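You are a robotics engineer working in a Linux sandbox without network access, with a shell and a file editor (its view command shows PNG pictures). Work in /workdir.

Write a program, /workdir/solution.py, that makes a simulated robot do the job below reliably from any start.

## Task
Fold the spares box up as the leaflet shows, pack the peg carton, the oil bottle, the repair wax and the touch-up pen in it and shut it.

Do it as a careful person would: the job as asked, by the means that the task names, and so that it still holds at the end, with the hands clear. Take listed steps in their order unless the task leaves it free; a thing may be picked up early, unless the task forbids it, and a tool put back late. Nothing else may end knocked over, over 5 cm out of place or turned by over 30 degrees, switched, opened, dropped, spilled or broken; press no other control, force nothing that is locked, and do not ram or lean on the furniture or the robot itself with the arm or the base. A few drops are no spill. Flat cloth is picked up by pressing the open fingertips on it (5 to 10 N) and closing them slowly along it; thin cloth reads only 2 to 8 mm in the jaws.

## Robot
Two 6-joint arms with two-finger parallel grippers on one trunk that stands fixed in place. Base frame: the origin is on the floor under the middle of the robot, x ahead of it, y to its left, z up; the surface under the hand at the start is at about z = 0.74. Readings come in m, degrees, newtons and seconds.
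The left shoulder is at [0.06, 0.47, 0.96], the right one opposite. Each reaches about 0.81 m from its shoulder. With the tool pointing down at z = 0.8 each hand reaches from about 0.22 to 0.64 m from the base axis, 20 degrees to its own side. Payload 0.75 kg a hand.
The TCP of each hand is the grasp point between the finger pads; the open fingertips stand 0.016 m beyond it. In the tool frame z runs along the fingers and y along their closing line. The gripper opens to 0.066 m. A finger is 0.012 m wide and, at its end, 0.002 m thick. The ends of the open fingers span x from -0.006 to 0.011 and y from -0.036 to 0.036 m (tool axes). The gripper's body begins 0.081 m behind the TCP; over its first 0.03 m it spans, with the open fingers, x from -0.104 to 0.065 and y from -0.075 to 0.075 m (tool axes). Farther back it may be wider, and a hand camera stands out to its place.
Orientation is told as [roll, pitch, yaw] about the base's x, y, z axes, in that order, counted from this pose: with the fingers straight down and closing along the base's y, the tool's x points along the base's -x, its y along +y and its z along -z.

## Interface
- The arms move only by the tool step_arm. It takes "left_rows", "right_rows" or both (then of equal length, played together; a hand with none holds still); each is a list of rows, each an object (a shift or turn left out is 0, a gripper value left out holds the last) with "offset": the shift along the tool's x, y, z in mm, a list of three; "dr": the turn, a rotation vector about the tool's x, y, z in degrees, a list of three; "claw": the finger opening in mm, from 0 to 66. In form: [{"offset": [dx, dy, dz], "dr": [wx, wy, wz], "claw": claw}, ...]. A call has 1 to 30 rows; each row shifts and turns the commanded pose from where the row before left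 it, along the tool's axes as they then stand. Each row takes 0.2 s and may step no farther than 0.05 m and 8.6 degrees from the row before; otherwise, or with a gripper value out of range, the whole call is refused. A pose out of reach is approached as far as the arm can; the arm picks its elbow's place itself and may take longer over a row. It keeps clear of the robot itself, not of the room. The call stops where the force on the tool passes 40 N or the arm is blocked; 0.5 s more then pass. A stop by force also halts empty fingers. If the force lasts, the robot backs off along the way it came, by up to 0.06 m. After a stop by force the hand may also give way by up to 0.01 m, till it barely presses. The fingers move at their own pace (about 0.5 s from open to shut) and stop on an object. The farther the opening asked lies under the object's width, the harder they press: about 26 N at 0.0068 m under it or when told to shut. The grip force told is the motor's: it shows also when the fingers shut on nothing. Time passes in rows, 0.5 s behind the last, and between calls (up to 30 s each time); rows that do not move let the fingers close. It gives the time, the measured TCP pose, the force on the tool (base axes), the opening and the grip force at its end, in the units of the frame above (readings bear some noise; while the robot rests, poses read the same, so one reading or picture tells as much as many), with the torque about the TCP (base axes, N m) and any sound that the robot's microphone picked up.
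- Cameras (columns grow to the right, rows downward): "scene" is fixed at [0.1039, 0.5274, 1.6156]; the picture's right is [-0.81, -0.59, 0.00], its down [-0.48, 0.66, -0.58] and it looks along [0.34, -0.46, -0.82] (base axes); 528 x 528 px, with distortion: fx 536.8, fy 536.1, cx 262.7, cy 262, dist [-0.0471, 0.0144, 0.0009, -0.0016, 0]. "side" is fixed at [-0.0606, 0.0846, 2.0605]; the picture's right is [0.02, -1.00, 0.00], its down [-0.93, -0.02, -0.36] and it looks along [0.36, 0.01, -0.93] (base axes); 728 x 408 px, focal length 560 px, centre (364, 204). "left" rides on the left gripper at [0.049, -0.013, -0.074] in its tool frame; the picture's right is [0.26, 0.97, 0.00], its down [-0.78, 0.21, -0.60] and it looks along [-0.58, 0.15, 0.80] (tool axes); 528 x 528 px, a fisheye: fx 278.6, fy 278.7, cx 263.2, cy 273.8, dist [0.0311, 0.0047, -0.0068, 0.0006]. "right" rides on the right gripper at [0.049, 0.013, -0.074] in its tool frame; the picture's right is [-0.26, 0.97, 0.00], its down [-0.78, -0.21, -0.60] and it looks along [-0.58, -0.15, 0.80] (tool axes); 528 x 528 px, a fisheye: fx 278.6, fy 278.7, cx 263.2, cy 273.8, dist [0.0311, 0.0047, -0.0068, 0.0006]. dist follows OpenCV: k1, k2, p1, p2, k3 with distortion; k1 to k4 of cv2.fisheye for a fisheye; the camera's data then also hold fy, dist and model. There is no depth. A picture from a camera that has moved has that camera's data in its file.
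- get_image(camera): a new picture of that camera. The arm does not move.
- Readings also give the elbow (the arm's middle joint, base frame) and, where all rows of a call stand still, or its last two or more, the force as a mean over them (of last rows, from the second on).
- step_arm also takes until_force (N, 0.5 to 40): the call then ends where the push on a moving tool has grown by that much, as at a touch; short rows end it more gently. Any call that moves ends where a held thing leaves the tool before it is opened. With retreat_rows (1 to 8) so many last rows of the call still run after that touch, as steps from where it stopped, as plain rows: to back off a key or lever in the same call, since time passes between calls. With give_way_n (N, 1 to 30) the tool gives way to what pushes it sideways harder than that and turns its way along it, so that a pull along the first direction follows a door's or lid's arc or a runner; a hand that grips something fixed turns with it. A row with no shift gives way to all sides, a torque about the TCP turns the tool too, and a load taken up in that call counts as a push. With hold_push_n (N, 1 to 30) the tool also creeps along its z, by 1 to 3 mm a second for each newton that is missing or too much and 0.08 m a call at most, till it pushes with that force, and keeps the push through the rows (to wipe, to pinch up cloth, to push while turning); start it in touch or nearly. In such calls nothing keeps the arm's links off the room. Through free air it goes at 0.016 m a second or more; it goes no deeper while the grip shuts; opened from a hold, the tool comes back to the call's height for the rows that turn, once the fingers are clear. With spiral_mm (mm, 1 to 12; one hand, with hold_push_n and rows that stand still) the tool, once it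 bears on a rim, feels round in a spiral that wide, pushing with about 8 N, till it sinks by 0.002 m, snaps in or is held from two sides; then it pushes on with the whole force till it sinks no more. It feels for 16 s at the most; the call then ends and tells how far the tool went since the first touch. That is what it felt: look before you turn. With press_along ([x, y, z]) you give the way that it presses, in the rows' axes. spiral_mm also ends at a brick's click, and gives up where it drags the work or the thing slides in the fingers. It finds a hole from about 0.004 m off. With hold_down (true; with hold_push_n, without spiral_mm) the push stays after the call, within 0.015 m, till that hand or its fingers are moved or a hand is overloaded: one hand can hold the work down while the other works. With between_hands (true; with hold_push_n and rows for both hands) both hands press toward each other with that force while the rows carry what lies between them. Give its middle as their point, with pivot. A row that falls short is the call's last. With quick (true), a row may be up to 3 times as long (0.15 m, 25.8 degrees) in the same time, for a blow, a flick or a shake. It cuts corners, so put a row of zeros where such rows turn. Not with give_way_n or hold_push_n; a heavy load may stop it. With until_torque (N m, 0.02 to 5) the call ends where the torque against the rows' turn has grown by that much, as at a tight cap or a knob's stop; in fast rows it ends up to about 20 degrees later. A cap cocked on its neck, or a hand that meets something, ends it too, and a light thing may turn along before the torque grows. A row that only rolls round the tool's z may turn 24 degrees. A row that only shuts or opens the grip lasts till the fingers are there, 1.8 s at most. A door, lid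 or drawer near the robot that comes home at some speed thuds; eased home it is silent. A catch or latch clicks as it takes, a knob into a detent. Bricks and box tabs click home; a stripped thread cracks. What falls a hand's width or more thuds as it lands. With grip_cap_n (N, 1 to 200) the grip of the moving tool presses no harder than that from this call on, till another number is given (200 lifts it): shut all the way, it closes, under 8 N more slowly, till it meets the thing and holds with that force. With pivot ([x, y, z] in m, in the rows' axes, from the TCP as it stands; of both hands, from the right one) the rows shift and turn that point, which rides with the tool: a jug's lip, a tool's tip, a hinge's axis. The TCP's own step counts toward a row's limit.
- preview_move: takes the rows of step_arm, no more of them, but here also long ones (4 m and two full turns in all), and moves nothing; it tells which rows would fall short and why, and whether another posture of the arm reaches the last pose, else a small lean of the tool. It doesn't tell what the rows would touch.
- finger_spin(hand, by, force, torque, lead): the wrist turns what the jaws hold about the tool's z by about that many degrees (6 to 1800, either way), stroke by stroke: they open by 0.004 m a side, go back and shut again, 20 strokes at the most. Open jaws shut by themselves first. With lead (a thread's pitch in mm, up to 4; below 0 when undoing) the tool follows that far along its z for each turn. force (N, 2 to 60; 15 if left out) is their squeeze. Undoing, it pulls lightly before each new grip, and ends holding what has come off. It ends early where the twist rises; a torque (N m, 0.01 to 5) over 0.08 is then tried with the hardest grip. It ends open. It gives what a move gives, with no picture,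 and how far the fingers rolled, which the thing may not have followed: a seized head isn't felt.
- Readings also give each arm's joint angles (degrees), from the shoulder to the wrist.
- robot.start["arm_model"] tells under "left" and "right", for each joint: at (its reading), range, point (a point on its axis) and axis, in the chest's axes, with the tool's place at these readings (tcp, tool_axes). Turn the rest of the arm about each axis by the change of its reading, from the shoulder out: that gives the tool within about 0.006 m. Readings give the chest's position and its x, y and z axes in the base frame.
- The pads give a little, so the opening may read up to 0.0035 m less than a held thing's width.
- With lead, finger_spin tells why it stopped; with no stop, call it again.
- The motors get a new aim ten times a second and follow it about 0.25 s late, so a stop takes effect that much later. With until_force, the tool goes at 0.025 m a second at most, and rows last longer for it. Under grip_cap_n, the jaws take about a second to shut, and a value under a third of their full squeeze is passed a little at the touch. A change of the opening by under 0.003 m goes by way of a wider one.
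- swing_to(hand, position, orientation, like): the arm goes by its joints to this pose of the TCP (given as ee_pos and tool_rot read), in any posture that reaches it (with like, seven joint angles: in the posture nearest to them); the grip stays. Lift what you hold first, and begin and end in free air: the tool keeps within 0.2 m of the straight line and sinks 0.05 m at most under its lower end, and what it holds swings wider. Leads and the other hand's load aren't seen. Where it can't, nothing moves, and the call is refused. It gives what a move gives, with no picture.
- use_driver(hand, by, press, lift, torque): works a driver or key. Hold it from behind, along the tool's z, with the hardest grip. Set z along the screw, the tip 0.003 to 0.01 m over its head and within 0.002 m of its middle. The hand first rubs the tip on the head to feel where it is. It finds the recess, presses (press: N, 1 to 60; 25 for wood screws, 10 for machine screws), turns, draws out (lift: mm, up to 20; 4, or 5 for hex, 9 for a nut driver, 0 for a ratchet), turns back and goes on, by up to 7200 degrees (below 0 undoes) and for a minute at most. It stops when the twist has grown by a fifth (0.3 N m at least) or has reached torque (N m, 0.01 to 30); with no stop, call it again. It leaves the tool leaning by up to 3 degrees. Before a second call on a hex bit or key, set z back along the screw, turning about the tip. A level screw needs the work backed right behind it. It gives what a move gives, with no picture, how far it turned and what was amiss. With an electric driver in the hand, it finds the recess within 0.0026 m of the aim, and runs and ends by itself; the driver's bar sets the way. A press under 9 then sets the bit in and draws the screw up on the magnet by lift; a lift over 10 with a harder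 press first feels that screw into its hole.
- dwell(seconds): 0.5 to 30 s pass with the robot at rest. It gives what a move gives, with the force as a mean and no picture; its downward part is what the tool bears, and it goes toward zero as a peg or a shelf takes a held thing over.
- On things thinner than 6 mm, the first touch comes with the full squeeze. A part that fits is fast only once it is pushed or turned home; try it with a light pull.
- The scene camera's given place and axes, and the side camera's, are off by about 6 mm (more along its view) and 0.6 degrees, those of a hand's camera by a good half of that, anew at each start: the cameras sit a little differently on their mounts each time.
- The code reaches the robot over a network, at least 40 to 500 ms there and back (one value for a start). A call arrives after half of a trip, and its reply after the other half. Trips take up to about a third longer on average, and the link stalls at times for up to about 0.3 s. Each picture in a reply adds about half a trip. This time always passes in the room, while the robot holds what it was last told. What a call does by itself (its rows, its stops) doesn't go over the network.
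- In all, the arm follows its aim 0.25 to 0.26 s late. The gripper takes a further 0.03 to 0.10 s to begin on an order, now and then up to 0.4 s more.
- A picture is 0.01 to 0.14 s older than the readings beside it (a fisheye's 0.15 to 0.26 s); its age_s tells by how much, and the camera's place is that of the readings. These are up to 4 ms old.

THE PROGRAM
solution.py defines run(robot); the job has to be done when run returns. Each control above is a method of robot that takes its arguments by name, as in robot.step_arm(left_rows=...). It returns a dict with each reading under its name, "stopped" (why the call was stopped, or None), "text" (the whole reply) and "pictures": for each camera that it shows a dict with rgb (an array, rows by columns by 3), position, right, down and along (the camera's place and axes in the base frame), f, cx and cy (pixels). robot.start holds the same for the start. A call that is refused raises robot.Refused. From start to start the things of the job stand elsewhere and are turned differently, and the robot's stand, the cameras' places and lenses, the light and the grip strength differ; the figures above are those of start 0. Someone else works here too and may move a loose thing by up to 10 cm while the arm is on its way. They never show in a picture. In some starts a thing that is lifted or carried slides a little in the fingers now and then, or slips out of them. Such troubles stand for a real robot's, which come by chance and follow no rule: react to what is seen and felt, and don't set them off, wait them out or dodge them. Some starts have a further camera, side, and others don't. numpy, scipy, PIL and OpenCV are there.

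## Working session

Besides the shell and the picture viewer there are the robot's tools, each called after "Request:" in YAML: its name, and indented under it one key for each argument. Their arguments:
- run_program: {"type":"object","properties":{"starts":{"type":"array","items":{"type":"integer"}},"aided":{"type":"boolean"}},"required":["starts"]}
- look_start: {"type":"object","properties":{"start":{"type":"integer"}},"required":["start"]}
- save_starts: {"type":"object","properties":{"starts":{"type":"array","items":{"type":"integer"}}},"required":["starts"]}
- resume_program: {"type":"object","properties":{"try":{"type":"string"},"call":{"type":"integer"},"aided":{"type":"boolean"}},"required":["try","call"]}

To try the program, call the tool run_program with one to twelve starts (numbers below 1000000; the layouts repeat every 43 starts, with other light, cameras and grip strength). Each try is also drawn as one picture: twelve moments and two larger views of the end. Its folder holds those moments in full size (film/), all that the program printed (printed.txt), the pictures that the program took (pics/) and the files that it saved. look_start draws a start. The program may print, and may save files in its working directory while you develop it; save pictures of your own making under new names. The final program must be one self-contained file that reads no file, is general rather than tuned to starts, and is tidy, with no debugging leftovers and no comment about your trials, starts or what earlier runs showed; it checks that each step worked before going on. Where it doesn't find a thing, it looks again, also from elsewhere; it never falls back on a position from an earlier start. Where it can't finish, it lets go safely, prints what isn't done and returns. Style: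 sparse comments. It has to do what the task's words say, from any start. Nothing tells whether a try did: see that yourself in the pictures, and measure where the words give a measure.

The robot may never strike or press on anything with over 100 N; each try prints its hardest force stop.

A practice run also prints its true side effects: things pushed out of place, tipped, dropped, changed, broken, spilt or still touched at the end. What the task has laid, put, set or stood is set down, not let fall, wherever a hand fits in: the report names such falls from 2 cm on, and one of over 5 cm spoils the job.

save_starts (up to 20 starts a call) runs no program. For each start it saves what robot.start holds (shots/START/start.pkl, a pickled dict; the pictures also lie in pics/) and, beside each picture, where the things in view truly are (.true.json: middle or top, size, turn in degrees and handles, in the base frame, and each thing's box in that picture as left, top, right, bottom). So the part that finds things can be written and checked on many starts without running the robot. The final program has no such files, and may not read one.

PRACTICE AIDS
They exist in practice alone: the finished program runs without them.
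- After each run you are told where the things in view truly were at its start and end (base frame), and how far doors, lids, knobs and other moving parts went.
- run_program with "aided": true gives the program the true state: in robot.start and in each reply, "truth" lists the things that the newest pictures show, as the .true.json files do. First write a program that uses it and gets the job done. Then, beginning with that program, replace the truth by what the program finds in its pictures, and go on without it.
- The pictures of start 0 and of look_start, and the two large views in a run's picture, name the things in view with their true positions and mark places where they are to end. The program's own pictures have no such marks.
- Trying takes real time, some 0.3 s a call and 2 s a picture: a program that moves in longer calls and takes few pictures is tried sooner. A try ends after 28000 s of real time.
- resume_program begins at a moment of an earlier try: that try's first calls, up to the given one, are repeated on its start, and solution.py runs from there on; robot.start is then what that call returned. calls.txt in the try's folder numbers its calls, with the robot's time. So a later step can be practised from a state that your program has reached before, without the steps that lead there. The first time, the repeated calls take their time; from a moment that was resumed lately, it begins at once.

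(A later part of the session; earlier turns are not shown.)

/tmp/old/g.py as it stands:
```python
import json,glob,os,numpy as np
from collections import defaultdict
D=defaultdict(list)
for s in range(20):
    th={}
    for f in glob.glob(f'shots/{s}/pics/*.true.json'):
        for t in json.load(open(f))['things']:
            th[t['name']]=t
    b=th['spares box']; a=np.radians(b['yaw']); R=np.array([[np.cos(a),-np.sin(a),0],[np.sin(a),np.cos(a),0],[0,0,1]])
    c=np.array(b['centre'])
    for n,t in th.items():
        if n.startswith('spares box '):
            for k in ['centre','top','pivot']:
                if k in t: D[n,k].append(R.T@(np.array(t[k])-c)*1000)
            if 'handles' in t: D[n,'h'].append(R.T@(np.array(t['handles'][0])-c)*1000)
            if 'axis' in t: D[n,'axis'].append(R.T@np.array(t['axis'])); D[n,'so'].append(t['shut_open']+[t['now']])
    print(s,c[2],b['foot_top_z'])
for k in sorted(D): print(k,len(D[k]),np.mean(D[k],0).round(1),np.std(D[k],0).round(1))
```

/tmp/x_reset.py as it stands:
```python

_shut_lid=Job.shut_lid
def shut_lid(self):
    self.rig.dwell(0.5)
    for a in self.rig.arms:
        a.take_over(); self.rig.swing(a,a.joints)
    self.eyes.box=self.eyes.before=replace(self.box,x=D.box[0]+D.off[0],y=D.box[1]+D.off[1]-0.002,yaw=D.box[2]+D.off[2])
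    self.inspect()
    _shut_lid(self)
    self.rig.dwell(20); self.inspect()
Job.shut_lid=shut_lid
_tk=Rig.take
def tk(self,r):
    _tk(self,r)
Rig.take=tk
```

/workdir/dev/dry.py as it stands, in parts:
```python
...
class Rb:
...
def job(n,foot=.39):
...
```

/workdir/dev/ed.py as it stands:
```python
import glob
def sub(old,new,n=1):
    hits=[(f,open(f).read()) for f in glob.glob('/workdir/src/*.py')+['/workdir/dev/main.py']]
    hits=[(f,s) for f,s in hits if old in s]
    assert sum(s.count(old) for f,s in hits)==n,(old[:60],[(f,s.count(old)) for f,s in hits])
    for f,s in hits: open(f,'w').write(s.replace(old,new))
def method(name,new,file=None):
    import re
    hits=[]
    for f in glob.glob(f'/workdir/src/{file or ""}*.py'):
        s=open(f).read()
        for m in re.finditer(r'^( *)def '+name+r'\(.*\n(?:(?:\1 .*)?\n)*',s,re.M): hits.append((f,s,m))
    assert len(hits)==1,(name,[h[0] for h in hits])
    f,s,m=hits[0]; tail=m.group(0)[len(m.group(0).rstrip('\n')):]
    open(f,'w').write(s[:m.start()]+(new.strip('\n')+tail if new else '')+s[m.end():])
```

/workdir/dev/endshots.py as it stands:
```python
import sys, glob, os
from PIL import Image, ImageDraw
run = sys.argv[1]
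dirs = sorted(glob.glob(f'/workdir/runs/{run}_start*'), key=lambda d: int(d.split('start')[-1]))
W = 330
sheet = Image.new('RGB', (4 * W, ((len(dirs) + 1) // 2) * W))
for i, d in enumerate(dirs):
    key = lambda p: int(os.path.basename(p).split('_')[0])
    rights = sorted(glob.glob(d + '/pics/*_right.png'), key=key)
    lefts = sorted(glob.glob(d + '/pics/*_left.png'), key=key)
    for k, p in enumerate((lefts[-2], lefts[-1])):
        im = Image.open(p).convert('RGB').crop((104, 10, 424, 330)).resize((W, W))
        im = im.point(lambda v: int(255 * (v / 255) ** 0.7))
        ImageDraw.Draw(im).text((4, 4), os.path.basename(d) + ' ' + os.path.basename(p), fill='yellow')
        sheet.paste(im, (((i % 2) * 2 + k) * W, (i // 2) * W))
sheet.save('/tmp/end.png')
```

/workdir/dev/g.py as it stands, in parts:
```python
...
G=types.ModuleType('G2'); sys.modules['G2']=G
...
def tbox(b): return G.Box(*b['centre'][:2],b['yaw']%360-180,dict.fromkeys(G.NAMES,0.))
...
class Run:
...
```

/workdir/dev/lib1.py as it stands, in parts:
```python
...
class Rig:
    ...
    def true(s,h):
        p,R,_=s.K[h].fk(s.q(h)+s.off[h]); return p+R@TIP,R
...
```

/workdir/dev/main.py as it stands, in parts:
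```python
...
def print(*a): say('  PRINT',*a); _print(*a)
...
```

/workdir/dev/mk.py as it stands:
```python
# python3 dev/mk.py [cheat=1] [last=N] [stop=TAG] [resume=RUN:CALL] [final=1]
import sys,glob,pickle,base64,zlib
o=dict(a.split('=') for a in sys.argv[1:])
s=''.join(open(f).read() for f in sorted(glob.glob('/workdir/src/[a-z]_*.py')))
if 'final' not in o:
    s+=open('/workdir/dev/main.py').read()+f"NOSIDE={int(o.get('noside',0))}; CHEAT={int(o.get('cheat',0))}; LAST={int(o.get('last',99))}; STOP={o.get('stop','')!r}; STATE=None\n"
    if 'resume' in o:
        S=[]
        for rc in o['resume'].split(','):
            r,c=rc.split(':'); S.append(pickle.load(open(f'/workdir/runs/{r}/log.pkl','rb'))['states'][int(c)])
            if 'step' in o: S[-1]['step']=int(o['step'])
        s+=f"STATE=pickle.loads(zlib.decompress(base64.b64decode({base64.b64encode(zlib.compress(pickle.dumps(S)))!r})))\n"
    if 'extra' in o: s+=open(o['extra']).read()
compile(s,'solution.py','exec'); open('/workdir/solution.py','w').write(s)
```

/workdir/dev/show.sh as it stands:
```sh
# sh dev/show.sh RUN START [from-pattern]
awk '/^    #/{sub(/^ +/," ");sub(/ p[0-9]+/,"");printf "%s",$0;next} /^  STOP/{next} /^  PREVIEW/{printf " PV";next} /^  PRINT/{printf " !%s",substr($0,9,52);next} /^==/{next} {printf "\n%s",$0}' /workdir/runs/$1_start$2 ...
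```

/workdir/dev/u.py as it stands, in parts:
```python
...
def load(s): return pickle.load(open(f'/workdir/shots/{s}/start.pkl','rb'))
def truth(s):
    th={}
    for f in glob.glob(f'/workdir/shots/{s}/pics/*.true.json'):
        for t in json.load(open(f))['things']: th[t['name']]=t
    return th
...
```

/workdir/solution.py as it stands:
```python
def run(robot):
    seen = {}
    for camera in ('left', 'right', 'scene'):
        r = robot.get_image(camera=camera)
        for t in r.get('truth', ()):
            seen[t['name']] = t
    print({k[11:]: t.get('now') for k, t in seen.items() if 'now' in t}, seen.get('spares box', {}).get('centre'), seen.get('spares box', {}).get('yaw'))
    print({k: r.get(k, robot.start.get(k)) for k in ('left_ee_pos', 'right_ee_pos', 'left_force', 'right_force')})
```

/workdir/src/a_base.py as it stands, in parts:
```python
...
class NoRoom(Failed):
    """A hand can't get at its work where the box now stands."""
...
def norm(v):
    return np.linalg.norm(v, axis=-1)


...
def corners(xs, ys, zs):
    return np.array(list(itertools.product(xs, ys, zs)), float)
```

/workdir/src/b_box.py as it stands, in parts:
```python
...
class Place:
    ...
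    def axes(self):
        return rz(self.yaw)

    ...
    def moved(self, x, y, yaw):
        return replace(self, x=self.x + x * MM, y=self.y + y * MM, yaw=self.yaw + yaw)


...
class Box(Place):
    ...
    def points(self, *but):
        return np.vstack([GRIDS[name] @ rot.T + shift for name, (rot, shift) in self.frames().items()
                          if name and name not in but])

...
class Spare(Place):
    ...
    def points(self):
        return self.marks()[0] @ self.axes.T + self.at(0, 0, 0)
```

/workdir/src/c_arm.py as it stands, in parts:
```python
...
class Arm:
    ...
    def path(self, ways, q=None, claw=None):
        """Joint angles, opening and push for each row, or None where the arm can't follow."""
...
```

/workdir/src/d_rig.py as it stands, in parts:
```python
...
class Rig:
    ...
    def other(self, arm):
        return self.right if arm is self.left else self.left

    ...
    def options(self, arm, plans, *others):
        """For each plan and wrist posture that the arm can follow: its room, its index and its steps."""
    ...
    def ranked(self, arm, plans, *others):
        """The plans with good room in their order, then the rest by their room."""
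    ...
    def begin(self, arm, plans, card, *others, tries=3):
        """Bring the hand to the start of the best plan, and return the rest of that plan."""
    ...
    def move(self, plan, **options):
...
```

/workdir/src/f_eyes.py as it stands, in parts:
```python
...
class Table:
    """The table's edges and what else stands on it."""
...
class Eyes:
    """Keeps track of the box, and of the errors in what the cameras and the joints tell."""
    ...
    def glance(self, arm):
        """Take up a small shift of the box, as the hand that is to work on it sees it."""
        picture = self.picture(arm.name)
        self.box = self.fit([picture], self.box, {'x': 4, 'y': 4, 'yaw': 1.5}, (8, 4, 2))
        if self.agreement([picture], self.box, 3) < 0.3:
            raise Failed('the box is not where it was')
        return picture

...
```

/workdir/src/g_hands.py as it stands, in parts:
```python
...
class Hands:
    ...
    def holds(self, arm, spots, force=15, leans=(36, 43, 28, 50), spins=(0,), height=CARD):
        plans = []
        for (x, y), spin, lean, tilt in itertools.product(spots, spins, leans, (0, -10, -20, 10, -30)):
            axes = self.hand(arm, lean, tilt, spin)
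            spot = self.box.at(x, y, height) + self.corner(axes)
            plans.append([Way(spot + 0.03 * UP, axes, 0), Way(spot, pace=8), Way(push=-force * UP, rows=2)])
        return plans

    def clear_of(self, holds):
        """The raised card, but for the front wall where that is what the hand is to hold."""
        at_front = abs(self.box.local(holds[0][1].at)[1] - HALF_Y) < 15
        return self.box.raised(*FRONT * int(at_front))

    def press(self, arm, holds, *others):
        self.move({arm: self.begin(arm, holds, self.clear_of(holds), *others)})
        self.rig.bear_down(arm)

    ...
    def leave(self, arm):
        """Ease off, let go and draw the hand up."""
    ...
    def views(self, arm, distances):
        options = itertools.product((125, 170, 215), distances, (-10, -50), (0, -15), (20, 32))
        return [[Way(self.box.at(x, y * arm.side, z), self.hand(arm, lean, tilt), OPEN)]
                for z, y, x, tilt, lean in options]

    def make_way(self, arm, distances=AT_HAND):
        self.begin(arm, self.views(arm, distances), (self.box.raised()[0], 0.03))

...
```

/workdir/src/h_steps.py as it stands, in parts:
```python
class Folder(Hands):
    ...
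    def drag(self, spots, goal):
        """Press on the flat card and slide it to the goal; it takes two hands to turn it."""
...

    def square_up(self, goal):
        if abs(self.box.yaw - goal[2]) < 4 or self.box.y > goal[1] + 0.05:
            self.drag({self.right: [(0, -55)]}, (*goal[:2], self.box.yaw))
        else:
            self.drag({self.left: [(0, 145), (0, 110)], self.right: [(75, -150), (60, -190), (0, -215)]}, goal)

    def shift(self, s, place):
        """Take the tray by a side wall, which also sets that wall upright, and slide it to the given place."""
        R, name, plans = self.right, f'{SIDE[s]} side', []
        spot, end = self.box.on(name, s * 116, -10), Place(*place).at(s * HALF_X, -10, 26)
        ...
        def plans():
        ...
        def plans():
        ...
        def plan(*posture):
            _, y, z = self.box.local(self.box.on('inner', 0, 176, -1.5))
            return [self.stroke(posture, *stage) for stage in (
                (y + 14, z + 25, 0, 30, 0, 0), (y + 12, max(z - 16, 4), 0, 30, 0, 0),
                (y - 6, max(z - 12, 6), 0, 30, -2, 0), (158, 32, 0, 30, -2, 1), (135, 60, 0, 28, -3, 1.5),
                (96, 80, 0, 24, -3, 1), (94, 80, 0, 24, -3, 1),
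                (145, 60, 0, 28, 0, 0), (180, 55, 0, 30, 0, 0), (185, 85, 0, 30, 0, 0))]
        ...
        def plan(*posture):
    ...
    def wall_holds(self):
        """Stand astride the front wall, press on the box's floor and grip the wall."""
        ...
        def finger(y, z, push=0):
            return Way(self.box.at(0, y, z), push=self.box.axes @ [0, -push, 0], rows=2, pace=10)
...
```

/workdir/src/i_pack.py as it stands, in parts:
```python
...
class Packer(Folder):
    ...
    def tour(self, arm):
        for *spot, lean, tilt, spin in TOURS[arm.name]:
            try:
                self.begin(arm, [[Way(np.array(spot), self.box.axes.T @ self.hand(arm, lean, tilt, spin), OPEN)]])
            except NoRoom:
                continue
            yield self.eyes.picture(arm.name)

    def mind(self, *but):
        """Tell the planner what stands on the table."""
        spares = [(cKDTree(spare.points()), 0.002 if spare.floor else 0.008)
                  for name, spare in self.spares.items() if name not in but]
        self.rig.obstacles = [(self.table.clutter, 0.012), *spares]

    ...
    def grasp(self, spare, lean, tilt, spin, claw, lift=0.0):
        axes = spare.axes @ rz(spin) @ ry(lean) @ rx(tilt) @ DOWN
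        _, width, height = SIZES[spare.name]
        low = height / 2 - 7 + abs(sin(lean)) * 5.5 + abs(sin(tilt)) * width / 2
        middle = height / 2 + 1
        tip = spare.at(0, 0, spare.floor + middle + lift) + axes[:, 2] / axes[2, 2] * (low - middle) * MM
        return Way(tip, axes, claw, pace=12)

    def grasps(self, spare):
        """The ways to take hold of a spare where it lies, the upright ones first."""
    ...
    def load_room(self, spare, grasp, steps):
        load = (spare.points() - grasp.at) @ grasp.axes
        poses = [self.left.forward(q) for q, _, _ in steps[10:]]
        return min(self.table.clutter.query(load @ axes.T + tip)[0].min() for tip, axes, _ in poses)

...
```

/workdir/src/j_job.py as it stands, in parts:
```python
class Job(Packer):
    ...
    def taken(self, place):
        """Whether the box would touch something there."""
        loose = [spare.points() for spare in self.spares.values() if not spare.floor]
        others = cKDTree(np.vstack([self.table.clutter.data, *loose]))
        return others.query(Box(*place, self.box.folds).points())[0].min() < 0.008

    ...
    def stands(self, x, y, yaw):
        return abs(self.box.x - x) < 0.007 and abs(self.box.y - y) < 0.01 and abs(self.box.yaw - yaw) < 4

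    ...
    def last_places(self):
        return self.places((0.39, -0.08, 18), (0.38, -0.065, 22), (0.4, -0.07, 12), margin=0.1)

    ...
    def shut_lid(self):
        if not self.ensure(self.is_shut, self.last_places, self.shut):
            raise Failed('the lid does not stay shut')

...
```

```bash
cd /workdir/dev && export OMP_NUM_THREADS=1 OPENBLAS_NUM_THREADS=1; cp -r ../src /tmp/src_062; cat > /tmp/x.py <<'E'
from ed import sub, method
# the tuck
sub("""        self.move({L: [finger(70, 82, 2), finger(56, 82, 4)]})
        for way, y, z in zip(ways[-5:-2], (58, 62, 68), (66, 58, 58)):
            self.move({R: [way], L: [finger(y, z, 3)]})
        self.move({L: [finger(90, 66), finger(125, 90)]})
""","""        self.move({L: [finger(70, 82, 2), finger(57, 82, 3.5)]})
        self.move({R: ways[-5:-4], L: [finger(59, 67, 2.5)]})
        self.move({R: ways[-4:-3], L: [finger(65, 64, 1.5)]})
        # The flap has to spring back against the wall before its edge comes down to the spares.
        self.move({L: [finger(90, 70), finger(125, 90)]})
        self.move({R: ways[-3:-2]})
""")
# rehearsal
method('work','''
    def side_by_side(self, arm, plans, holds):
        """The most room that the working and the holding hand can have, and the space that the first then sweeps."""
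        rig, best = self.rig, (-1, None)
        for own, _, steps in itertools.islice(rig.ranked(arm, plans), 6):
            swept = rig.swept(arm, steps)
            for room, _, _ in rig.options(rig.other(arm), holds, swept, self.clear_of(holds)):
                best = max(best, (min(own, room), swept), key=lambda option: option[0])
                if room > min(own, 0.005):
                    break
            if best[0] >= min(own, 0.005):
                break
        return best

    def work(self, arm, plans, holds):
        """Hold the card down with the other hand, where it leaves room, and bring this one to its work."""
        self.task = arm, plans, holds
        _, swept = self.side_by_side(arm, plans(), holds())
        if swept is None:
            raise NoRoom('the hands have no room side by side')
        self.make_way(arm)
        self.press(self.rig.other(arm), holds(), swept)
        self.eyes.glance(arm)
        return self.begin(arm, plans())

    def room_at(self, place, arm, plans, holds):
        """The room that the hands would have for their work with the box at another place."""
        box, self.eyes.box = self.box, Box(*place, self.box.folds)
        room, _ = self.side_by_side(arm, plans(), holds())
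        self.eyes.box = box
        return room
''')
sub("        self.table = None\n","        self.table = self.task = None\n")
sub("plans, self.holds(holder, [(s * 112, 0)","plans, partial(self.holds, holder, [(s * 112, 0)")
sub("plans, self.holds(self.left, [(0, 30), (-20, 45)])","plans, partial(self.holds, self.left, [(0, 30), (-20, 45)])")
sub("        return self.holds(self.rig.other(arm), [(0, -30 * end), (-20, -45 * end), (0, 0)], 18, spins=(0, 90, -90))",
    "        spots = [(0, -30 * end), (-20, -45 * end), (0, 0)]\n        return partial(self.holds, self.rig.other(arm), spots, 18, spins=(0, 90, -90))")
sub("holds = self.wall_holds() if","holds = self.wall_holds if")
sub("plans, self.holds(self.left, [(0, 108)])","plans, partial(self.holds, self.left, [(0, 108)])")
sub("plans, self.holds(self.right, [(0, -25)","plans, partial(self.holds, self.right, [(0, -25)")
sub("plans, self.wall_holds())","plans, self.wall_holds)",2)
sub("plans, self.holds(L, [(0, HALF_Y - 4)]","plans, partial(self.holds, L, [(0, HALF_Y - 4)]")
sub("from dataclasses import dataclass, replace\n","from contextlib import suppress\nfrom dataclasses import dataclass, replace\nfrom functools import partial\n")
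method('places','''
    def places(self, *places, margin=0.085, twist=27):
        """These places for the box, then others ever farther from the first."""
        moves = corners(np.linspace(-30, 30, 5), np.linspace(-40, 40, 5), range(-twist, twist + 1, 9))
        around = [places[0] + move * (MM, MM, 1) for move in sorted(moves, key=lambda move: norm(move * (1, 1, 1.5)))]
        return [(max(x, self.table.near + margin), y, yaw) for x, y, yaw in (*places, *around[1:])]
''')
method('ensure','''
    def roomy(self, places):
        """The free places where the hands have good room for their task in their order, then the rest by room."""
        task, tight = self.task, []
        for place in places:
            room = self.room_at(place, *task) if task else 1
            if room > 0.002 and not self.taken(place):
                yield place
            elif room > -0.006:
                tight.append((self.taken(place), -room, place))
        yield from (place for _, _, place in sorted(tight, key=lambda option: option[:2]))

    def ensure(self, done, places, action, *args, tries=3):
        """Repeat an action till it shows, and move the box to another place if the hands lack room."""
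        places = itertools.islice((place for place in self.roomy(places) if not self.stands(*place)), 6)
        while tries and not done():
            if isinstance(self.attempt(action, *args), NoRoom) and (place := next(places, None)):
                self.go(place, 2)
            else:
                tries -= 1
        return done()
''')
sub("        trouble, box, aboard = None, self.box, [spare for spare in self.spares.values() if spare.floor]\n",
    "        box, aboard = self.box, [spare for spare in self.spares.values() if spare.floor]\n        trouble = self.task = None\n")
sub("        places = [(x, y, 0), (x - 0.008, y + 0.015, 0), (x + 0.008, y + 0.015, 0)]\n",
    "        places = self.places((x, y, 0), (x - 0.008, y + 0.015, 0), (x + 0.008, y + 0.015, 0), margin=0.142, twist=9)\n")
sub("        self.go(*self.places((0.37, -0.1, -3)))","        self.go(self.places((0.37, -0.1, -3))[0])")
sub("        places = self.places((0.355, -0.03, 20), (0.36, -0.055, 18), (0.37, -0.065, 10), margin=0.1) + self.last_places\n",
    "        places = self.places((0.355, -0.03, 20), (0.36, -0.055, 18), (0.37, -0.065, 10), *self.last_places[:3],\n                             margin=0.1)\n")
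# carrying
method('transfers','''
    def transfers(self, spare, hold, take, goals, lift):
        """Plans to carry a spare. In the box it touches down where there is most room, and slides to its place."""
        L, width, (lean, _, spin) = self.left, SIZES[spare.name][1], hold
        for goal, flip in itertools.product(goals, (0, 180)):
            def there(height, claw=None, short=0):
                place = goal.moved(*self.box.axes[:2, 1] * short, 0) if goal.floor else goal
                return self.grasp(place, lean, 0, flip, claw, height)
            up, over = self.grasp(spare, *hold, None, lift), replace(there(lift, None, 8), pace=18)
            for carry in ([replace(up, at=(up.at + over.at) / 2, pace=18), over], [over]):
                ways = [*take, Way(claw=width, rows=5), up, *carry, there(30, None, 8),
                        replace(there(4, None, 8), pace=7), replace(there(2), pace=4),
                        replace(there(0), push=-4 * UP, rows=2), Way(claw=width + 6, rows=4), there(55)]
                steps = next((option[2] for option in self.rig.options(L, [ways]) if option[0] > -0.004), None)
                if steps and self.load_room(spare, take[-1], steps[len(L.path(take, steps[0][0])):]) > 0.004:
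                    yield goal.moved(0, 0, flip - spin), ways
''')
sub('''    def transfer(self, name, goals, lift):''','''    def reach_for(self, spare, goals, lift):
        """Bring the left hand over a spare, and return the goal it can be carried to and the rest of the plan."""
        for hold, take in self.grasps(spare):
            for goal, ways in itertools.islice(self.transfers(spare, hold, take, goals, lift), 1):
                with suppress(NoRoom):
                    return goal, self.begin(self.left, [ways])
        raise NoRoom(f'the left hand has no way to carry the {spare.name}')

    def transfer(self, name, goals, lift):''')
sub("""            goal, ways = next(self.transfers(spare, goals, lift), (None, None))
            if goal is None:
                raise NoRoom(f'the left hand has no way to carry the {name}')
            ways = self.begin(L, [ways])
""","""            goal, ways = self.reach_for(spare, goals, lift)
""")
E
python3 - < /tmp/x.py && cat > dryfrom.py <<'E'
# kinematic dry run from a saved state: python3 dryfrom.py RUN CALL [STEP]
from g import *
import dry
from scipy.spatial import cKDTree
def go(run,call=None,step=None):
    r=Run(run); call=call or min(r.states); j=r.job(call); at=G.Job.attempt; out=[]; G.print=lambda *a:0; t0=time.time()
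    def attempt(action,*a):
        x=at(j,action,*a); nm=action.__name__
        if nm=='roll_front' and not x: j.rig.heard='click click'
        if x or nm in('set_aside','bring'): out.append(nm+''.join(' '+(str(v) if not isinstance(v,tuple) else '%.3f,%.3f,%d'%v) for v in a if not isinstance(v,cKDTree))+('!'+str(x)[4:30] if x else '')+f'[{time.time()-t0:.0f}]')
        return x
    j.attempt=attempt
    try:
        for st in j.steps()[step or r.states[call]['step']:]: st()
        res='OK'
    except G.Failed as f: res='FAILED '+str(f)
    print(run,res,'; '.join(out),flush=True)
if __name__=='__main__': go(sys.argv[1],*map(int,sys.argv[2:]))
E
python3 dryfrom.py 063_start28 & python3 dryfrom.py 063_start30; wait
```

```text
063_start28 OK set_aside peg carton[3]; set_aside repair wax[5]; bring 0.398,-0.140,0[5]; bring 0.370,-0.135,-6[9]; raise_front!hands have no room side by[9]; bring 0.385,-0.140,-18[11]; crease_rim!hands have no room side by[14]; bring 0.360,-0.155,-14[15]; bring 0.370,-0.100,-3[18]; bring 0.390,-0.080,18[22]
063_start30 OK set_aside peg carton[11]; set_aside touch-up pen[14]; bring 0.398,-0.140,0[14]; bring 0.370,-0.135,-6[28]; bring 0.370,-0.100,-3[39]; bring 0.390,-0.080,18[43]
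```

```bash
cd /workdir && python3 dev/mk.py resume=063_start30:698 step=8 extra=/tmp/x_reset.py
```

```text
(no output)
```

Request:
resume_program:
  try: "062_start30"
  call: 695
  aided: true

```text
start 30: the program ran to its end; ended at 1643 s after 47 calls; force stops 0; side effects: none; picture: runs/066_start30/film.png
truly, at the start (base frame, m): spares box middle [0.36, -0.202, 0.741], turned 173.0 degrees; peg carton middle [0.366, 0.051, 0.753], turned 177.0 degrees; spares box inside top [0.36, -0.203, 0.743], turned 173.0 degrees; oil bottle middle [0.436, 0.13, 0.753], turned 43.0 degrees; repair wax middle [0.233, 0.066, 0.751], turned -93.0 degrees; touch-up pen middle [0.511, 0.033, 0.748], turned -33.0 degrees; screw-in leg middle [0.35, 0.225, 0.789], turned -90.0 degrees; screw-in leg middle [0.26, 0.225, 0.789], turned -90.0 degrees; screw-in leg middle [0.35, 0.312, 0.789], turned -90.0 degrees; orange locking pin middle [0.44, 0.265, 0.759], turned -90.0 degrees; spares box front wall middle [0.372, -0.102, 0.741], turned to -0.0 degrees (shut 90.0, open 0.0); screw-in leg middle [0.26, 0.312, 0.789], turned -90.0 degrees; orange locking pin middle [0.49, 0.265, 0.759], turned -90.0 degrees; spares box left side middle [0.475, -0.215, 0.741], turned to 0.0 degrees (shut 90.0, open 0.0); spares box wall top middle [0.375, -0.075, 0.741], turned to -0.0 degrees (shut 90.0, open 0.0); orange locking pin middle [0.44, 0.315, 0.759], turned -90.0 degrees
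truly, at the end (base frame, m): spares box middle [0.392, -0.078, 0.741], turned -163.0 degrees; peg carton middle [0.391, -0.056, 0.756], turned 108.0 degrees; spares box inside top [0.392, -0.08, 0.743], turned -163.0 degrees; oil bottle middle [0.344, -0.094, 0.756], turned -68.0 degrees; repair wax middle [0.41, -0.119, 0.754], turned 12.0 degrees; touch-up pen middle [0.443, -0.062, 0.751], turned -72.0 degrees; spares box wall top middle [0.37, -0.008, 0.79], turned to 85.4 degrees (shut 90.0, open 0.0); spares box right back ear middle [0.351, -0.165, 0.766], turned to 94.2 degrees (shut 90.0, open 0.0); spares box front wall middle [0.369, -0.005, 0.766], turned to 89.4 degrees (shut 90.0, open 0.0); spares box back wall middle [0.415, -0.152, 0.766], turned to 88.0 degrees (shut 90.0, open 0.0); spares box inner wall middle [0.371, -0.011, 0.766], turned to 93.7 degrees (shut 90.0, open 0.0); spares box lid flap middle [0.373, -0.016, 0.768], turned to 87.2 degrees (shut 90.0, open 0.0); screw-in leg middle [0.26, 0.225, 0.789], turned -90.0 degrees; screw-in leg middle [0.35, 0.225, 0.789], turned -90.0 degrees; spares box lid middle [0.394, -0.084, 0.789], turned to 92.6 degrees (shut 90.0, open 0.0); spares box left back ear middle [0.474, -0.127, 0.765], turned to 94.6 degrees (shut 90.0, open 0.0)
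truly, parts that move: spares box front wall turns from 90 (shut) to 0 (open) degrees: -0 at the start, -0 to 90.3 on the way, 89.4 at the end; spares box left side turns from 90 (shut) to 0 (open) degrees: 0 at the start, 0 to 90.3 on the way, 90.3 at the end; spares box wall top turns from 90 (shut) to 0 (open) degrees: -0 at the start, -0 to 85.4 on the way, 85.4 at the end; spares box lid turns from 90 (shut) to 0 (open) degrees: -0.8 at the start, -0.8 to 93.5 on the way, 92.6 at the end; spares box lid flap turns from 90 (shut) to 0 (open) degrees: 79.1 at the start, 79.1 to 121.5 on the way, 87.2 at the end; spares box right lid wing turns from 90 (shut) to 0 (open) degrees: 93 at the start, 93 to 93 on the way, 93 at the end; spares box left lid wing turns from 90 (shut) to 0 (open) degrees: 94.6 at the start, 94.6 to 94.6 on the way, 94.6 at the end; spares box back wall turns from 90 (shut) to 0 (open) degrees: 30.9 at the start, 30.9 to 90.8 on the way, 88 at the end
The box is folded, packed and shut.
```

```bash
cd /workdir; sh dev/show.sh 066 30; sed -n '/^shut/,$p' runs/066_start30/trace.txt | cut -c1-200 | sed 's/ w[0-9.]*//g' | head -20
```

```text
 #708 t1555 B389,-81,17 d0.4,-2.2,0.2 a0.74 nw93/93
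shut #733 t1604 B390,-81,17 d0.4,-1.4,-0.0 a0.78 back89/88 lid89/93 flap136/87 fbe100/95 fw91/95? ns90/90? nbe100/94 nw76/93?
      peg12,14/5,21,16,1 oil-45,-2/-51,-1,16,5 rep12,-49/5,-44,14,85 tou60,-6/53,0,11,1 #741 t1634 B390,-81,17 d0.1,-1.2,0.1 a0.78 !The box is folded, packed and shut.
END t1643 cpu6 front89 fs90 rim85 back88 nbe94 ns90 inner94 ffe90 nfe90 fbe95 fw95 lid93 nw93 flap87

shut
#710 t1560 L-12,150,119 aim-11,148,125 F-1,-1,-1|R-9,-153,125 aim-10,-152,125 F3,1,0|B389,-79,17,0 
#712 t1564 L1,68,81 aim0,67,85 F0,0,-1|R-9,-153,125 aim-10,-152,125 F1,0,0|B389,-79,17,0 
#713 t1566 L1,68,56 aim1,68,55 F-1,2,14|R-9,-152,125 aim-9,-151,125 F1,1,0|B389,-80,17,0 
#716 t1572 L1,68,56 aim1,68,55 F-1,0,13|R2,-260,65 aim1,-258,67 F0,0,-1|B389,-80,17,0 
#717 t1577 L1,68,56 aim1,68,55 F-1,1,13|R-2,17,103 aim0,16,107 F1,0,0|B389,-80,17,0 back91 lid60
#718 t1580 L-1,88,87 aim0,88,90 F0,0,0|R-3,16,103 aim0,15,107 F2,1,0|B389,-79,17,0 
#719 t1582 L-1,88,87 aim0,88,90 F1,1,1|R-4,22,92 aim0,21,97 F-1,0,0|B389,-79,17,0 lid67
#720 t1584 L-4,55,77 aim0,55,82 F-1,2,-1|R-4,21,92 aim0,21,97 F-1,-3,1|B389,-79,17,0 flap122
#721 t1586 L-2,58,62 aim-1,58,67 F-1,2,-1|R-3,26,82 aim-1,26,87 F-1,-2,1|B390,-80,17,0 lid74
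#722 t1587 L0,65,60 aim-1,64,64 F0,2,-1|R-2,28,71 aim-1,29,76 F0,-1,0|B390,-80,17,0 lid83 flap105
#723 t1590 L0,122,90 aim-1,124,90 F2,-1,0|R-3,28,72 aim-1,29,76 F1,-1,0|B390,-80,17,0 flap93
#724 t1592 L0,122,90 aim-1,124,90 F1,-2,0|R-3,30,60 aim-1,31,65 F0,1,0|B390,-80,17,0 lid89 flap90
#725 t1594 L0,123,89 aim-1,124,90 F1,0,0|R-3,31,48 aim-1,32,54 F0,1,10|B390,-80,17,0 lid94 flap87
#726 t1597 L0,123,89 aim-1,124,90 F0,0,0|R-5,30,72 aim-3,31,75 F0,0,0|B390,-80,17,0 
#728 t1600 L-11,148,123 aim-11,149,125 F1,-2,-1|R-5,31,73 aim-3,31,75 F0,0,0|B390,-80,17,0 
#730 t1604 L-12,148,123 aim-11,149,125 F0,-1,-2|R-11,-151,125 aim-10,-151,125 F1,0,0|B390,-80,17,0 back88 nbe94 fbe95
#734 t1630 L-12,149,123 aim-11,149,125 F0,0,0|R-11,-151,126 aim-10,-151,125 F1,0,0|B390,-80,17,0 
#736 t1632 L-12,149,123 aim-11,149,125 F0,0,0|R-11,-151,126 aim-10,-151,125 F-1,0,0|B390,-80,17,0 
#738 t1634 L-12,149,123 aim-10,149,125 F0,0,1|R-11,-151,126 aim-10,-151,125 F-1,0,0|B390,-80,17,0 
```

```bash
cd /workdir/dev && export OMP_NUM_THREADS=1 OPENBLAS_NUM_THREADS=1; cat > /tmp/x.py <<'E'
from g import *
import json
from scipy.spatial import cKDTree
for n in range(20):
    T=[x for f in glob.glob(f'/workdir/shots/{n}/pics/*.true.json') for x in json.load(open(f))['things']]
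    o=np.min([x['centre'] for x in T if x['name']=='screw-in leg'],0); t=u.truth(n); b=tbox(t['spares box'])
    S=[G.Spare(*t[k]['centre'][:2],t[k]['yaw'],k) for k in G.SIZES]
    gap=min(cKDTree(a.points()[:,:2]).query(c.points()[:,:2])[0].min() for i,a in enumerate(S) for c in S[:i]); gb=min(cKDTree(b.points()[:,:2]).query(c.points()[:,:2])[0].min() for c in S)
    print(n,'%.3f %.3f | %.3f %.3f %d |'%(o[0]-.075,o[1],b.x,b.y-o[1],b.yaw),*['%.2f,%.2f(%.2f)'%(s.x,s.y-o[1],np.hypot(s.x-.06,s.y-.47)) for s in S],'%.3f %.3f'%(gap,gb))
for r in sorted(glob.glob('/workdir/runs/0[56][039]_start*/log.pkl')):
    L=pickle.load(open(r,'rb'))
    if not L['states']: continue
    t=next(iter(L['states'].values()))['table']; P=t['clutter'].data; P=P[(P[:,0]>t['near']+.33)&(P[:,1]<0)&(P[:,2]<.745)]
    print(r[14:25],'%.3f'%t['near'],'foot %.3f'%(P[:,0].min()-t['near']),end='; ')
E
python3 - < /tmp/x.py
```

```text
0 0.185 0.375 | 0.433 -0.331 -14 | 0.33,-0.09(0.33) 0.42,-0.09(0.41) 0.24,-0.08(0.25) 0.54,-0.08(0.51) 0.033 0.023
1 0.185 0.225 | 0.346 -0.394 13 | 0.41,-0.11(0.50) 0.49,-0.05(0.52) 0.29,-0.14(0.45) 0.49,-0.22(0.63) 0.047 0.021
2 0.185 0.175 | 0.384 -0.353 -23 | 0.35,-0.09(0.48) 0.44,-0.08(0.53) 0.24,-0.10(0.43) 0.54,-0.16(0.66) 0.035 0.035
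3 0.185 0.325 | 0.357 -0.491 20 | 0.41,-0.20(0.50) 0.43,-0.11(0.45) 0.26,-0.18(0.38) 0.57,-0.13(0.58) 0.026 0.064
4 0.235 0.225 | 0.444 -0.389 -14 | 0.35,-0.10(0.45) 0.48,-0.13(0.56) 0.29,-0.19(0.49) 0.59,-0.03(0.60) 0.047 0.046
5 0.185 0.375 | 0.312 -0.385 -14 | 0.38,-0.09(0.37) 0.54,-0.17(0.55) 0.25,-0.09(0.26) 0.53,-0.05(0.49) 0.068 0.084
6 0.235 0.375 | 0.372 -0.416 -30 | 0.47,-0.18(0.49) 0.48,-0.06(0.45) 0.37,-0.10(0.37) 0.58,-0.15(0.57) 0.043 0.053
7 0.185 0.275 | 0.333 -0.419 14 | 0.47,-0.16(0.54) 0.38,-0.12(0.44) 0.29,-0.15(0.42) 0.56,-0.16(0.61) 0.039 0.066
8 0.235 0.325 | 0.438 -0.400 -26 | 0.31,-0.23(0.45) 0.48,-0.11(0.49) 0.36,-0.11(0.39) 0.57,-0.11(0.57) 0.047 0.019
9 0.285 0.275 | 0.433 -0.409 18 | 0.59,-0.04(0.58) 0.59,-0.12(0.62) 0.50,-0.14(0.55) 0.55,-0.23(0.65) 0.028 0.016
10 0.185 0.225 | 0.355 -0.414 -20 | 0.36,-0.13(0.49) 0.53,-0.14(0.61) 0.23,-0.10(0.39) 0.44,-0.05(0.49) 0.030 0.056
11 0.235 0.325 | 0.400 -0.387 19 | 0.61,-0.07(0.59) 0.51,-0.13(0.52) 0.39,-0.14(0.43) 0.59,-0.26(0.66) 0.050 0.036
12 0.235 0.225 | 0.370 -0.364 19 | 0.44,-0.14(0.55) 0.56,-0.03(0.57) 0.32,-0.08(0.41) 0.59,-0.18(0.67) 0.083 0.020
13 0.185 0.275 | 0.340 -0.388 -22 | 0.35,-0.11(0.42) 0.41,-0.10(0.45) 0.27,-0.15(0.40) 0.53,-0.12(0.57) 0.023 0.047
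14 0.185 0.275 | 0.306 -0.403 6 | 0.26,-0.18(0.42) 0.36,-0.11(0.43) 0.27,-0.10(0.36) 0.48,-0.17(0.56) 0.033 0.029
15 0.185 0.225 | 0.383 -0.371 -10 | 0.36,-0.10(0.46) 0.47,-0.13(0.56) 0.27,-0.16(0.45) 0.51,-0.06(0.54) 0.025 0.030
16 0.185 0.325 | 0.390 -0.340 -14 | 0.27,-0.09(0.32) 0.42,-0.10(0.43) 0.54,-0.07(0.53) 0.55,-0.15(0.57) 0.053 0.024
17 0.185 0.275 | 0.345 -0.423 28 | 0.35,-0.09(0.41) 0.42,-0.09(0.46) 0.26,-0.15(0.40) 0.50,-0.18(0.58) 0.021 0.074
18 0.185 0.225 | 0.313 -0.382 -14 | 0.36,-0.11(0.46) 0.45,-0.04(0.48) 0.27,-0.09(0.40) 0.51,-0.15(0.59) 0.031 0.064
19 0.185 0.225 | 0.446 -0.364 -1 | 0.24,-0.21(0.49) 0.37,-0.10(0.47) 0.52,-0.05(0.55) 0.52,-0.13(0.59) 0.041 0.034
050_start0/ 0.184 foot 0.408; 050_start12 0.228 foot 0.404; 050_start19 0.184 foot 0.392; 050_start4/ 0.228 foot 0.380; 050_start8/ 0.228 foot 0.388; 050_start9/ 0.280 foot 0.416; 059_start17 0.184 foot 0.388; 059_start43 0.184 foot 0.408; 059_start44 0.176 foot 0.372; 059_start45 0.180 foot 0.396; 059_start47 0.228 foot 0.376; 059_start51 0.228 foot 0.388; 059_start53 0.188 foot 0.376; 059_start55 0.232 foot 0.396; 060_start46 0.188 foot 0.400; 060_start48 0.176 foot 0.408; 060_start49 0.240 foot 0.344; 060_start50 0.184 foot 0.380; 060_start52 0.280 foot 0.416; 060_start54 0.228 foot 0.416; 060_start56 0.184 foot 0.404; 060_start62 0.180 foot 0.396; 063_start28 0.232 foot 0.380; 063_start30 0.180 foot 0.376; 
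```

```bash
cd /workdir/dev && export OMP_NUM_THREADS=1 OPENBLAS_NUM_THREADS=1; cat > synth.py <<'E'
# kinematic dry runs on made-up layouts: python3 synth.py SEED...
from g import *
import dry
from scipy.spatial import cKDTree
def job(seed):
    r=np.random.default_rng(seed); U=r.uniform
    e=r.choice([.185,.235,.285],p=[.45,.35,.2]); ly=r.choice([.175,.225,.275,.325,.375],p=[.4,.3,.1,.1,.1]); foot=U(.37,.41)
    X,Y=G.CELLS[...,0],G.CELLS[...,1]
    white=((X>e+foot)&(Y>ly-.73)&(Y<ly-.3))|((X>e+.425)&(Y>ly-.27)&(Y<ly+.15))
    occ=white|((X>e+.04)&(X<e+.2)&(Y>ly-.037)&(Y<ly+.125))|((X>e+.228)&(X<e+.335)&(Y>ly+.012)&(Y<ly+.12))|((X>e+.07)&(X<e+.32)&(Y>ly+.155))
    j=G.Job(dry.Rb(u.load(0))); j.rig.t=0
    while True:
        b=G.Box(min(e+U(.12,.25),.446),ly-U(.33,.45),U(-38,30),dict.fromkeys(G.NAMES,0.)); P=[G.CELLS[occ][:,:2]]
        if cKDTree(P[0]).query(b.points()[:,:2])[0].min()<.01: continue
        P.append(b.points()[:,:2]); S={}
        for k,far in zip(G.SIZES,(.61,.67,.56,.67)):
            T=cKDTree(np.vstack(P))
            for _ in range(60):
                s=G.Spare(min(e+U(.045,.38),.61),ly-U(.03,.26),U(0,360),k)
                if np.hypot(s.x-.06,s.y-.47)<far and s.points()[:,0].min()>e+.015 and T.query(s.points()[:,:2])[0].min()>.02: S[k]=s; P.append(s.points()[:,:2]); break
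        if len(S)==4: break
    j.eyes.box=b; j.spares=S
    Q=types.SimpleNamespace(arm=1,green=3.*(~occ&(X>e)&(Y>ly-.76)),white=3.*white,shows=lambda l,c:l)
    j.table=G.Table([Q],[j.box]); j.mind(); G.Eyes.picture=lambda *a:0
    for a in j.rig.arms[::-1]: list(j.tour(a))
    j.tag=f'e{e} ly{ly} f{foot:.2f}'
    return j
def run(n):
    j=job(n); at=G.Job.attempt; out=[]; G.print=lambda *a:0; t0=time.time(); r=np.random.default_rng(n)
    def attempt(action,*a):
        x=at(j,action,*a); nm=action.__name__
        if nm=='roll_front' and not x: j.rig.heard='click click'
        if nm=='bring': j.eyes.box=j.box.moved(*r.normal(0,(1.5,2.5,.8)))
        if nm=='bring' and j.taken(a[0]): out.append('TOUCH%.3f,%.3f,%d'%a[0])
        if x or os.environ.get('V'): out.append(nm+''.join(' '+(str(v)[:4] if not isinstance(v,tuple) else '%.3f,%.3f,%d'%v) for v in a if not isinstance(v,cKDTree))+('!' if 'side by' in str(x) else '!'+str(x)[-8:] if x else ''))
        return x
    j.attempt=attempt
    try:
        for st in j.steps()[1:]: st()
        res='OK'
    except G.Failed as f: res='FAILED '+str(f)
    print(n,j.tag,res,f'{time.time()-t0:.0f}s','; '.join(out)[:int(os.environ.get('W',230))],flush=True); return j
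if __name__=='__main__':
    for n in sys.argv[1:]: run(int(n))
E
(python3 synth.py $(seq 0 19) > /tmp/s1 2>&1 & python3 synth.py $(seq 20 39) > /tmp/s2 2>&1; wait); cat /tmp/s1 /tmp/s2
```

```text
Still running in the background as job /tmp/bash_jobs.1000/c0ca5ae18aba (pid 28100).
```

```bash
cat /tmp/s1 /tmp/s2
```

```text
0 e0.235 ly0.175 f0.37 OK 75s raise_front!; crease_rim!
1 e0.235 ly0.375 f0.38 OK 32s 
2 e0.185 ly0.175 f0.40 OK 49s raise_front!; crease_rim!
3 e0.185 ly0.175 f0.40 OK 45s raise_front!; crease_rim!
4 e0.285 ly0.225 f0.41 OK 28s fold_ear 1 1!
5 e0.285 ly0.325 f0.39 OK 28s fold_ear 1 1!
6 e0.235 ly0.175 f0.38 OK 62s raise_front!; crease_rim!; roll_front!
7 e0.235 ly0.325 f0.40 OK 34s 
8 e0.185 ly0.375 f0.38 OK 32s 
9 e0.285 ly0.175 f0.39 FAILED the left hand has no free way 172s set_aside peg !g carton; set_aside peg !g carton; set_aside repa!pair wax; set_aside repa!pair wax
10 e0.285 ly0.175 f0.40 FAILED the left hand has no free way 45s set_aside oil !l bottle; set_aside oil !l bottle; bring 0.438,-0.140,0!free way; bring 0.438,-0.140,0!free way; bring 0.438,-0.140,0!free way; bring 0.438,-0.140,0!free way; bring 0.438,-0.140,0!free way; bring 0.438,-0.140,0!free
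11 e0.185 ly0.225 f0.39 OK 49s 
12 e0.185 ly0.375 f0.38 OK 37s 
13 e0.285 ly0.325 f0.40 OK 35s fold_ear 1 1!
14 e0.285 ly0.175 f0.40 FAILED the peg carton is not in the box 241s set_aside repa!pair wax; set_aside repa!pair wax; set_aside touc!h-up pen; set_aside touc!h-up pen; TOUCH0.438,-0.140,0; fold_ear 1 1!; raise_front!; crease_rim!; pack peg !g carton; pack peg !g carton; pack peg !g carton; pack pe
15 e0.235 ly0.325 f0.38 OK 30s 
16 e0.235 ly0.225 f0.37 OK 41s 
17 e0.285 ly0.175 f0.39 OK 72s set_aside oil !l bottle; set_aside oil !l bottle; set_aside touc!h-up pen; set_aside touc!h-up pen; TOUCH0.438,-0.140,0; fold_ear 1 1!; raise_front!; crease_rim!
18 e0.185 ly0.275 f0.38 OK 44s 
20 e0.185 ly0.225 f0.37 OK 70s 
21 e0.235 ly0.225 f0.40 OK 46s 
22 e0.185 ly0.175 f0.37 OK 62s raise_front!; crease_rim!
23 e0.235 ly0.225 f0.38 OK 36s 
24 e0.185 ly0.225 f0.39 OK 44s 
25 e0.185 ly0.175 f0.38 OK 37s raise_front!; crease_rim!
26 e0.235 ly0.175 f0.37 OK 556s set_aside repa!pair wax; set_aside repa!pair wax; raise_front!; crease_rim!; roll_front!
27 e0.235 ly0.175 f0.37 OK 74s raise_front!; crease_rim!
28 e0.285 ly0.325 f0.40 OK 34s fold_ear 1 1!
29 e0.185 ly0.225 f0.39 OK 44s 
30 e0.185 ly0.225 f0.37 OK 47s ease_side -1!
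31 e0.285 ly0.175 f0.40 FAILED the left hand has no free way 16s 
32 e0.185 ly0.225 f0.39 OK 38s 
33 e0.185 ly0.225 f0.41 OK 41s 
```

```bash
sleep 200; tail -n +20 /tmp/s1; tail -n +15 /tmp/s2; cd /workdir/dev && export OMP_NUM_THREADS=1 OPENBLAS_NUM_THREADS=1; cat > /tmp/x.py <<'E'
from synth import *
import traceback
for n in (31,10):
    j=job(n); print(j.box.x,j.box.y,j.box.yaw,[(k[:3],round(s.x,2),round(s.y,2),int(s.yaw)) for k,s in j.spares.items()]); G.print=lambda *a:0
    try:
        for st in j.steps()[1:]: st()
    except G.Failed:
        print([f.name for f in traceback.extract_tb(sys.exc_info()[2])],j.box.x,j.box.y,j.box.yaw)
        L=j.left; V=j.views(L,G.AT_HAND); print(len(list(j.rig.options(L,V))),len(list(j.rig.options(L,j.views(L,G.AFAR)))),np.degrees(L.joints).round(),L.aim()[0]*1e3)
j=job(14); print([(k[:3],round(s.x,2),round(s.y,2),int(s.yaw)) for k,s in j.spares.items()])
E
python3 - < /tmp/x.py
```

```text
19 e0.185 ly0.375 f0.38 OK 34s 
34 e0.185 ly0.325 f0.38 OK 42s 
35 e0.185 ly0.225 f0.41 OK 37s 
36 e0.185 ly0.175 f0.41 OK 68s fold_ear 1 1!; raise_front!; crease_rim!; crease_rim!
37 e0.235 ly0.225 f0.37 OK 42s 
38 e0.235 ly0.175 f0.40 FAILED the left hand has no free way 5s 
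0.446 -0.23629133323265766 -35.3032522528862 [('peg', np.float64(0.43), np.float64(0.01), 354), ('oil', np.float64(0.57), np.float64(0.1), 152), ('rep', np.float64(0.36), np.float64(0.08), 108), ('tou', np.float64(0.54), np.float64(0.01), 85)]
['<module>', 'lay_out', 'ensure', 'attempt', 'inspect', 'make_way', 'begin', 'begin'] 0.446 -0.23629133323265766 -35.3032522528862
0 0 [-40.  10.  98.  -8.  66.  53.] [360. 180. 940.]
0.4253093294927355 -0.21897001928647114 -30.8697646372471 [('peg', np.float64(0.54), np.float64(0.11), 249), ('oil', np.float64(0.35), np.float64(0.08), 335), ('rep', np.float64(0.33), np.float64(0.0), 127), ('tou', np.float64(0.61), np.float64(0.12), 107)]
['<module>', 'raise_sides', 'fold'] 0.4253093294927355 -0.21897001928647114 -30.8697646372471
10 22 [-42.  56.  41. -32.  66.  92.] [474.7 -38.8 865. ]
[('peg', np.float64(0.5), np.float64(0.09), 234), ('oil', 0.61, np.float64(0.11), 10), ('rep', np.float64(0.41), np.float64(0.07), 178), ('tou', np.float64(0.34), np.float64(0.06), 283)]
```

```bash
cd /workdir/dev && export OMP_NUM_THREADS=1 OPENBLAS_NUM_THREADS=1; tail -1 /tmp/s2; cat > /tmp/x.py <<'E'
from ed import sub, method
sub("""        options = itertools.product((125, 170, 215), distances, (-10, -50), (0, -15), (20, 32))
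""","""        options = [option for xs in ((-10, -50), (-110,))
                   for option in itertools.product(heights, distances, xs, (0, -15), (20, 32))]
""")
sub("def views(self, arm, distances):","def views(self, arm, distances, heights=(125, 170, 215)):")
sub("self.views(arm, (240, 200, 160))[::-1]","self.views(arm, (160, 200, 240), (215, 170, 125))")
sub("""            self.drag({self.left: [(0, 145), (0, 110)], self.right: [(75, -150), (60, -190), (0, -215)]}, goal)""",
"""            self.drag({self.left: [(0, 145), (0, 110), (-60, 130), (-60, 90)],
                       self.right: [(75, -150), (60, -190), (0, -215)]}, goal)""")
E
python3 - < /tmp/x.py; (W=500 timeout 550 python3 synth.py 38 10 > /tmp/s1 2>&1 & W=500 timeout 550 python3 synth.py 31 9 > /tmp/s2 2>&1; wait); cat /tmp/s1 /tmp/s2
```

```text
39 e0.235 ly0.225 f0.38 OK 52s 
38 e0.235 ly0.175 f0.40 FAILED the near side stands at only 0 degrees 28s bring 0.398,-0.140,0!free way; bring 0.398,-0.140,0!free way; bring 0.398,-0.140,0!free way; bring 0.398,-0.140,0!free way; bring 0.398,-0.140,0!free way; bring 0.398,-0.140,0!free way; ease_side -1!; bring 0.398,-0.140,0!free way; bring 0.398,-0.140,0!free way; ease_side -1!; bring 0.390,-0.125,0!free way; bring 0.390,-0.125,0!free way; ease_side -1!; bring 0.406,-0.125,0!free way; bring 0.406,-0.125,0!free way; ease_side -1!; bring 0.398,-0.140,-9!free way; bring 0.398,-0.140,-9!free way; ease
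10 e0.285 ly0.175 f0.40 FAILED the touch-up pen is not in the box 123s set_aside oil !l bottle; set_aside oil !l bottle; fold_ear 1 1!; raise_front!; roll_front!; pack touc!h-up pen; pack touc!h-up pen; pack touc!h-up pen; pack touc!h-up pen; pack touc!h-up pen; pack touc!h-up pen; pack touc!h-up pen; pack touc!h-up pen; pack peg !g carton; pack peg !g carton; pack peg !g carton; pack peg !g carton; pack peg !g carton; pack peg !g carton; pack peg !g carton; pack peg !g carton; pack touc!h-up pen; pack touc!h-up pen; pack touc!h-up pen; pack touc!h-up pen; pack tou
31 e0.285 ly0.175 f0.40 OK 251s set_aside peg !g carton; set_aside peg !g carton; TOUCH0.438,-0.140,0; bring 0.438,-0.140,0!free way; TOUCH0.438,-0.140,0; bring 0.438,-0.140,0!free way; TOUCH0.438,-0.140,0; bring 0.438,-0.140,0!free way; TOUCH0.438,-0.140,0; bring 0.438,-0.140,0!free way; TOUCH0.438,-0.140,0; fold_ear 1 1!; TOUCH0.373,-0.175,0; TOUCH0.373,-0.135,-6; raise_front!; raise_front!; TOUCH0.400,-0.135,21; crease_rim!; roll_front!; TOUCH0.390,-0.080,18
9 e0.285 ly0.175 f0.39 OK 275s set_aside peg !g carton; set_aside peg !g carton; set_aside repa!pair wax; set_aside repa!pair wax; TOUCH0.438,-0.140,0; fold_ear 1 1!; TOUCH0.373,-0.135,-6; raise_front!; crease_rim!; TOUCH0.390,-0.080,18; pack touc!h-up pen; pack touc!h-up pen; TOUCH0.388,-0.030,20; pack touc!h-up pen; TOUCH0.388,-0.055,18; pack touc!h-up pen; TOUCH0.388,-0.065,10; pack touc!h-up pen; TOUCH0.390,-0.080,18; pack touc!h-up pen; TOUCH0.388,-0.065,22; pack touc!h-up pen; pack touc!h-up pen
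```

```bash
cd /workdir/dev && export OMP_NUM_THREADS=1 OPENBLAS_NUM_THREADS=1; cat > /tmp/x.py <<'E'
from ed import sub, method
method('square_up','''
    def square_up(self, goal):
        if abs(self.box.yaw - goal[2]) >= 4 and self.box.y < goal[1] + 0.05:
            with suppress(NoRoom):
                return self.drag({self.left: [(0, 145), (0, 110), (-60, 130), (-60, 90)],
                                  self.right: [(75, -150), (60, -190), (0, -215)]}, goal)
            self.leave(self.left)
        self.drag({self.right: [(0, -55)]}, (*goal[:2], self.box.yaw))
''')
sub("if not self.ensure(self.is_shut, self.last_places, self.shut):","if not self.ensure(self.is_shut, self.last_places, self.shut, tries=4):")
E
python3 - < /tmp/x.py; (W=300 timeout 550 python3 synth.py 38 41 42 43 > /tmp/s1 2>&1 & W=300 timeout 550 python3 synth.py 44 45 46 47 > /tmp/s2 2>&1; wait); cat /tmp/s1 /tmp/s2; cd ..; python3 dev/mk.py final=1; python3 dev/lint.py
```

```text
38 e0.235 ly0.175 f0.40 OK 60s raise_front!; crease_rim!; roll_front!
41 e0.285 ly0.275 f0.38 OK 29s fold_ear 1 1!
42 e0.235 ly0.225 f0.40 OK 30s 
43 e0.235 ly0.175 f0.37 OK 136s set_aside peg !g carton; set_aside peg !g carton; raise_front!; crease_rim!; roll_front!
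44 e0.185 ly0.175 f0.39 OK 47s raise_front!; crease_rim!
45 e0.235 ly0.225 f0.40 OK 39s 
once ['run']
attrs never read set()
correct {'self'}
touch {'self'}
grasp {'self'}
1828 lines; >120: 0 max 120
3 blanks []
no gap [194]
```

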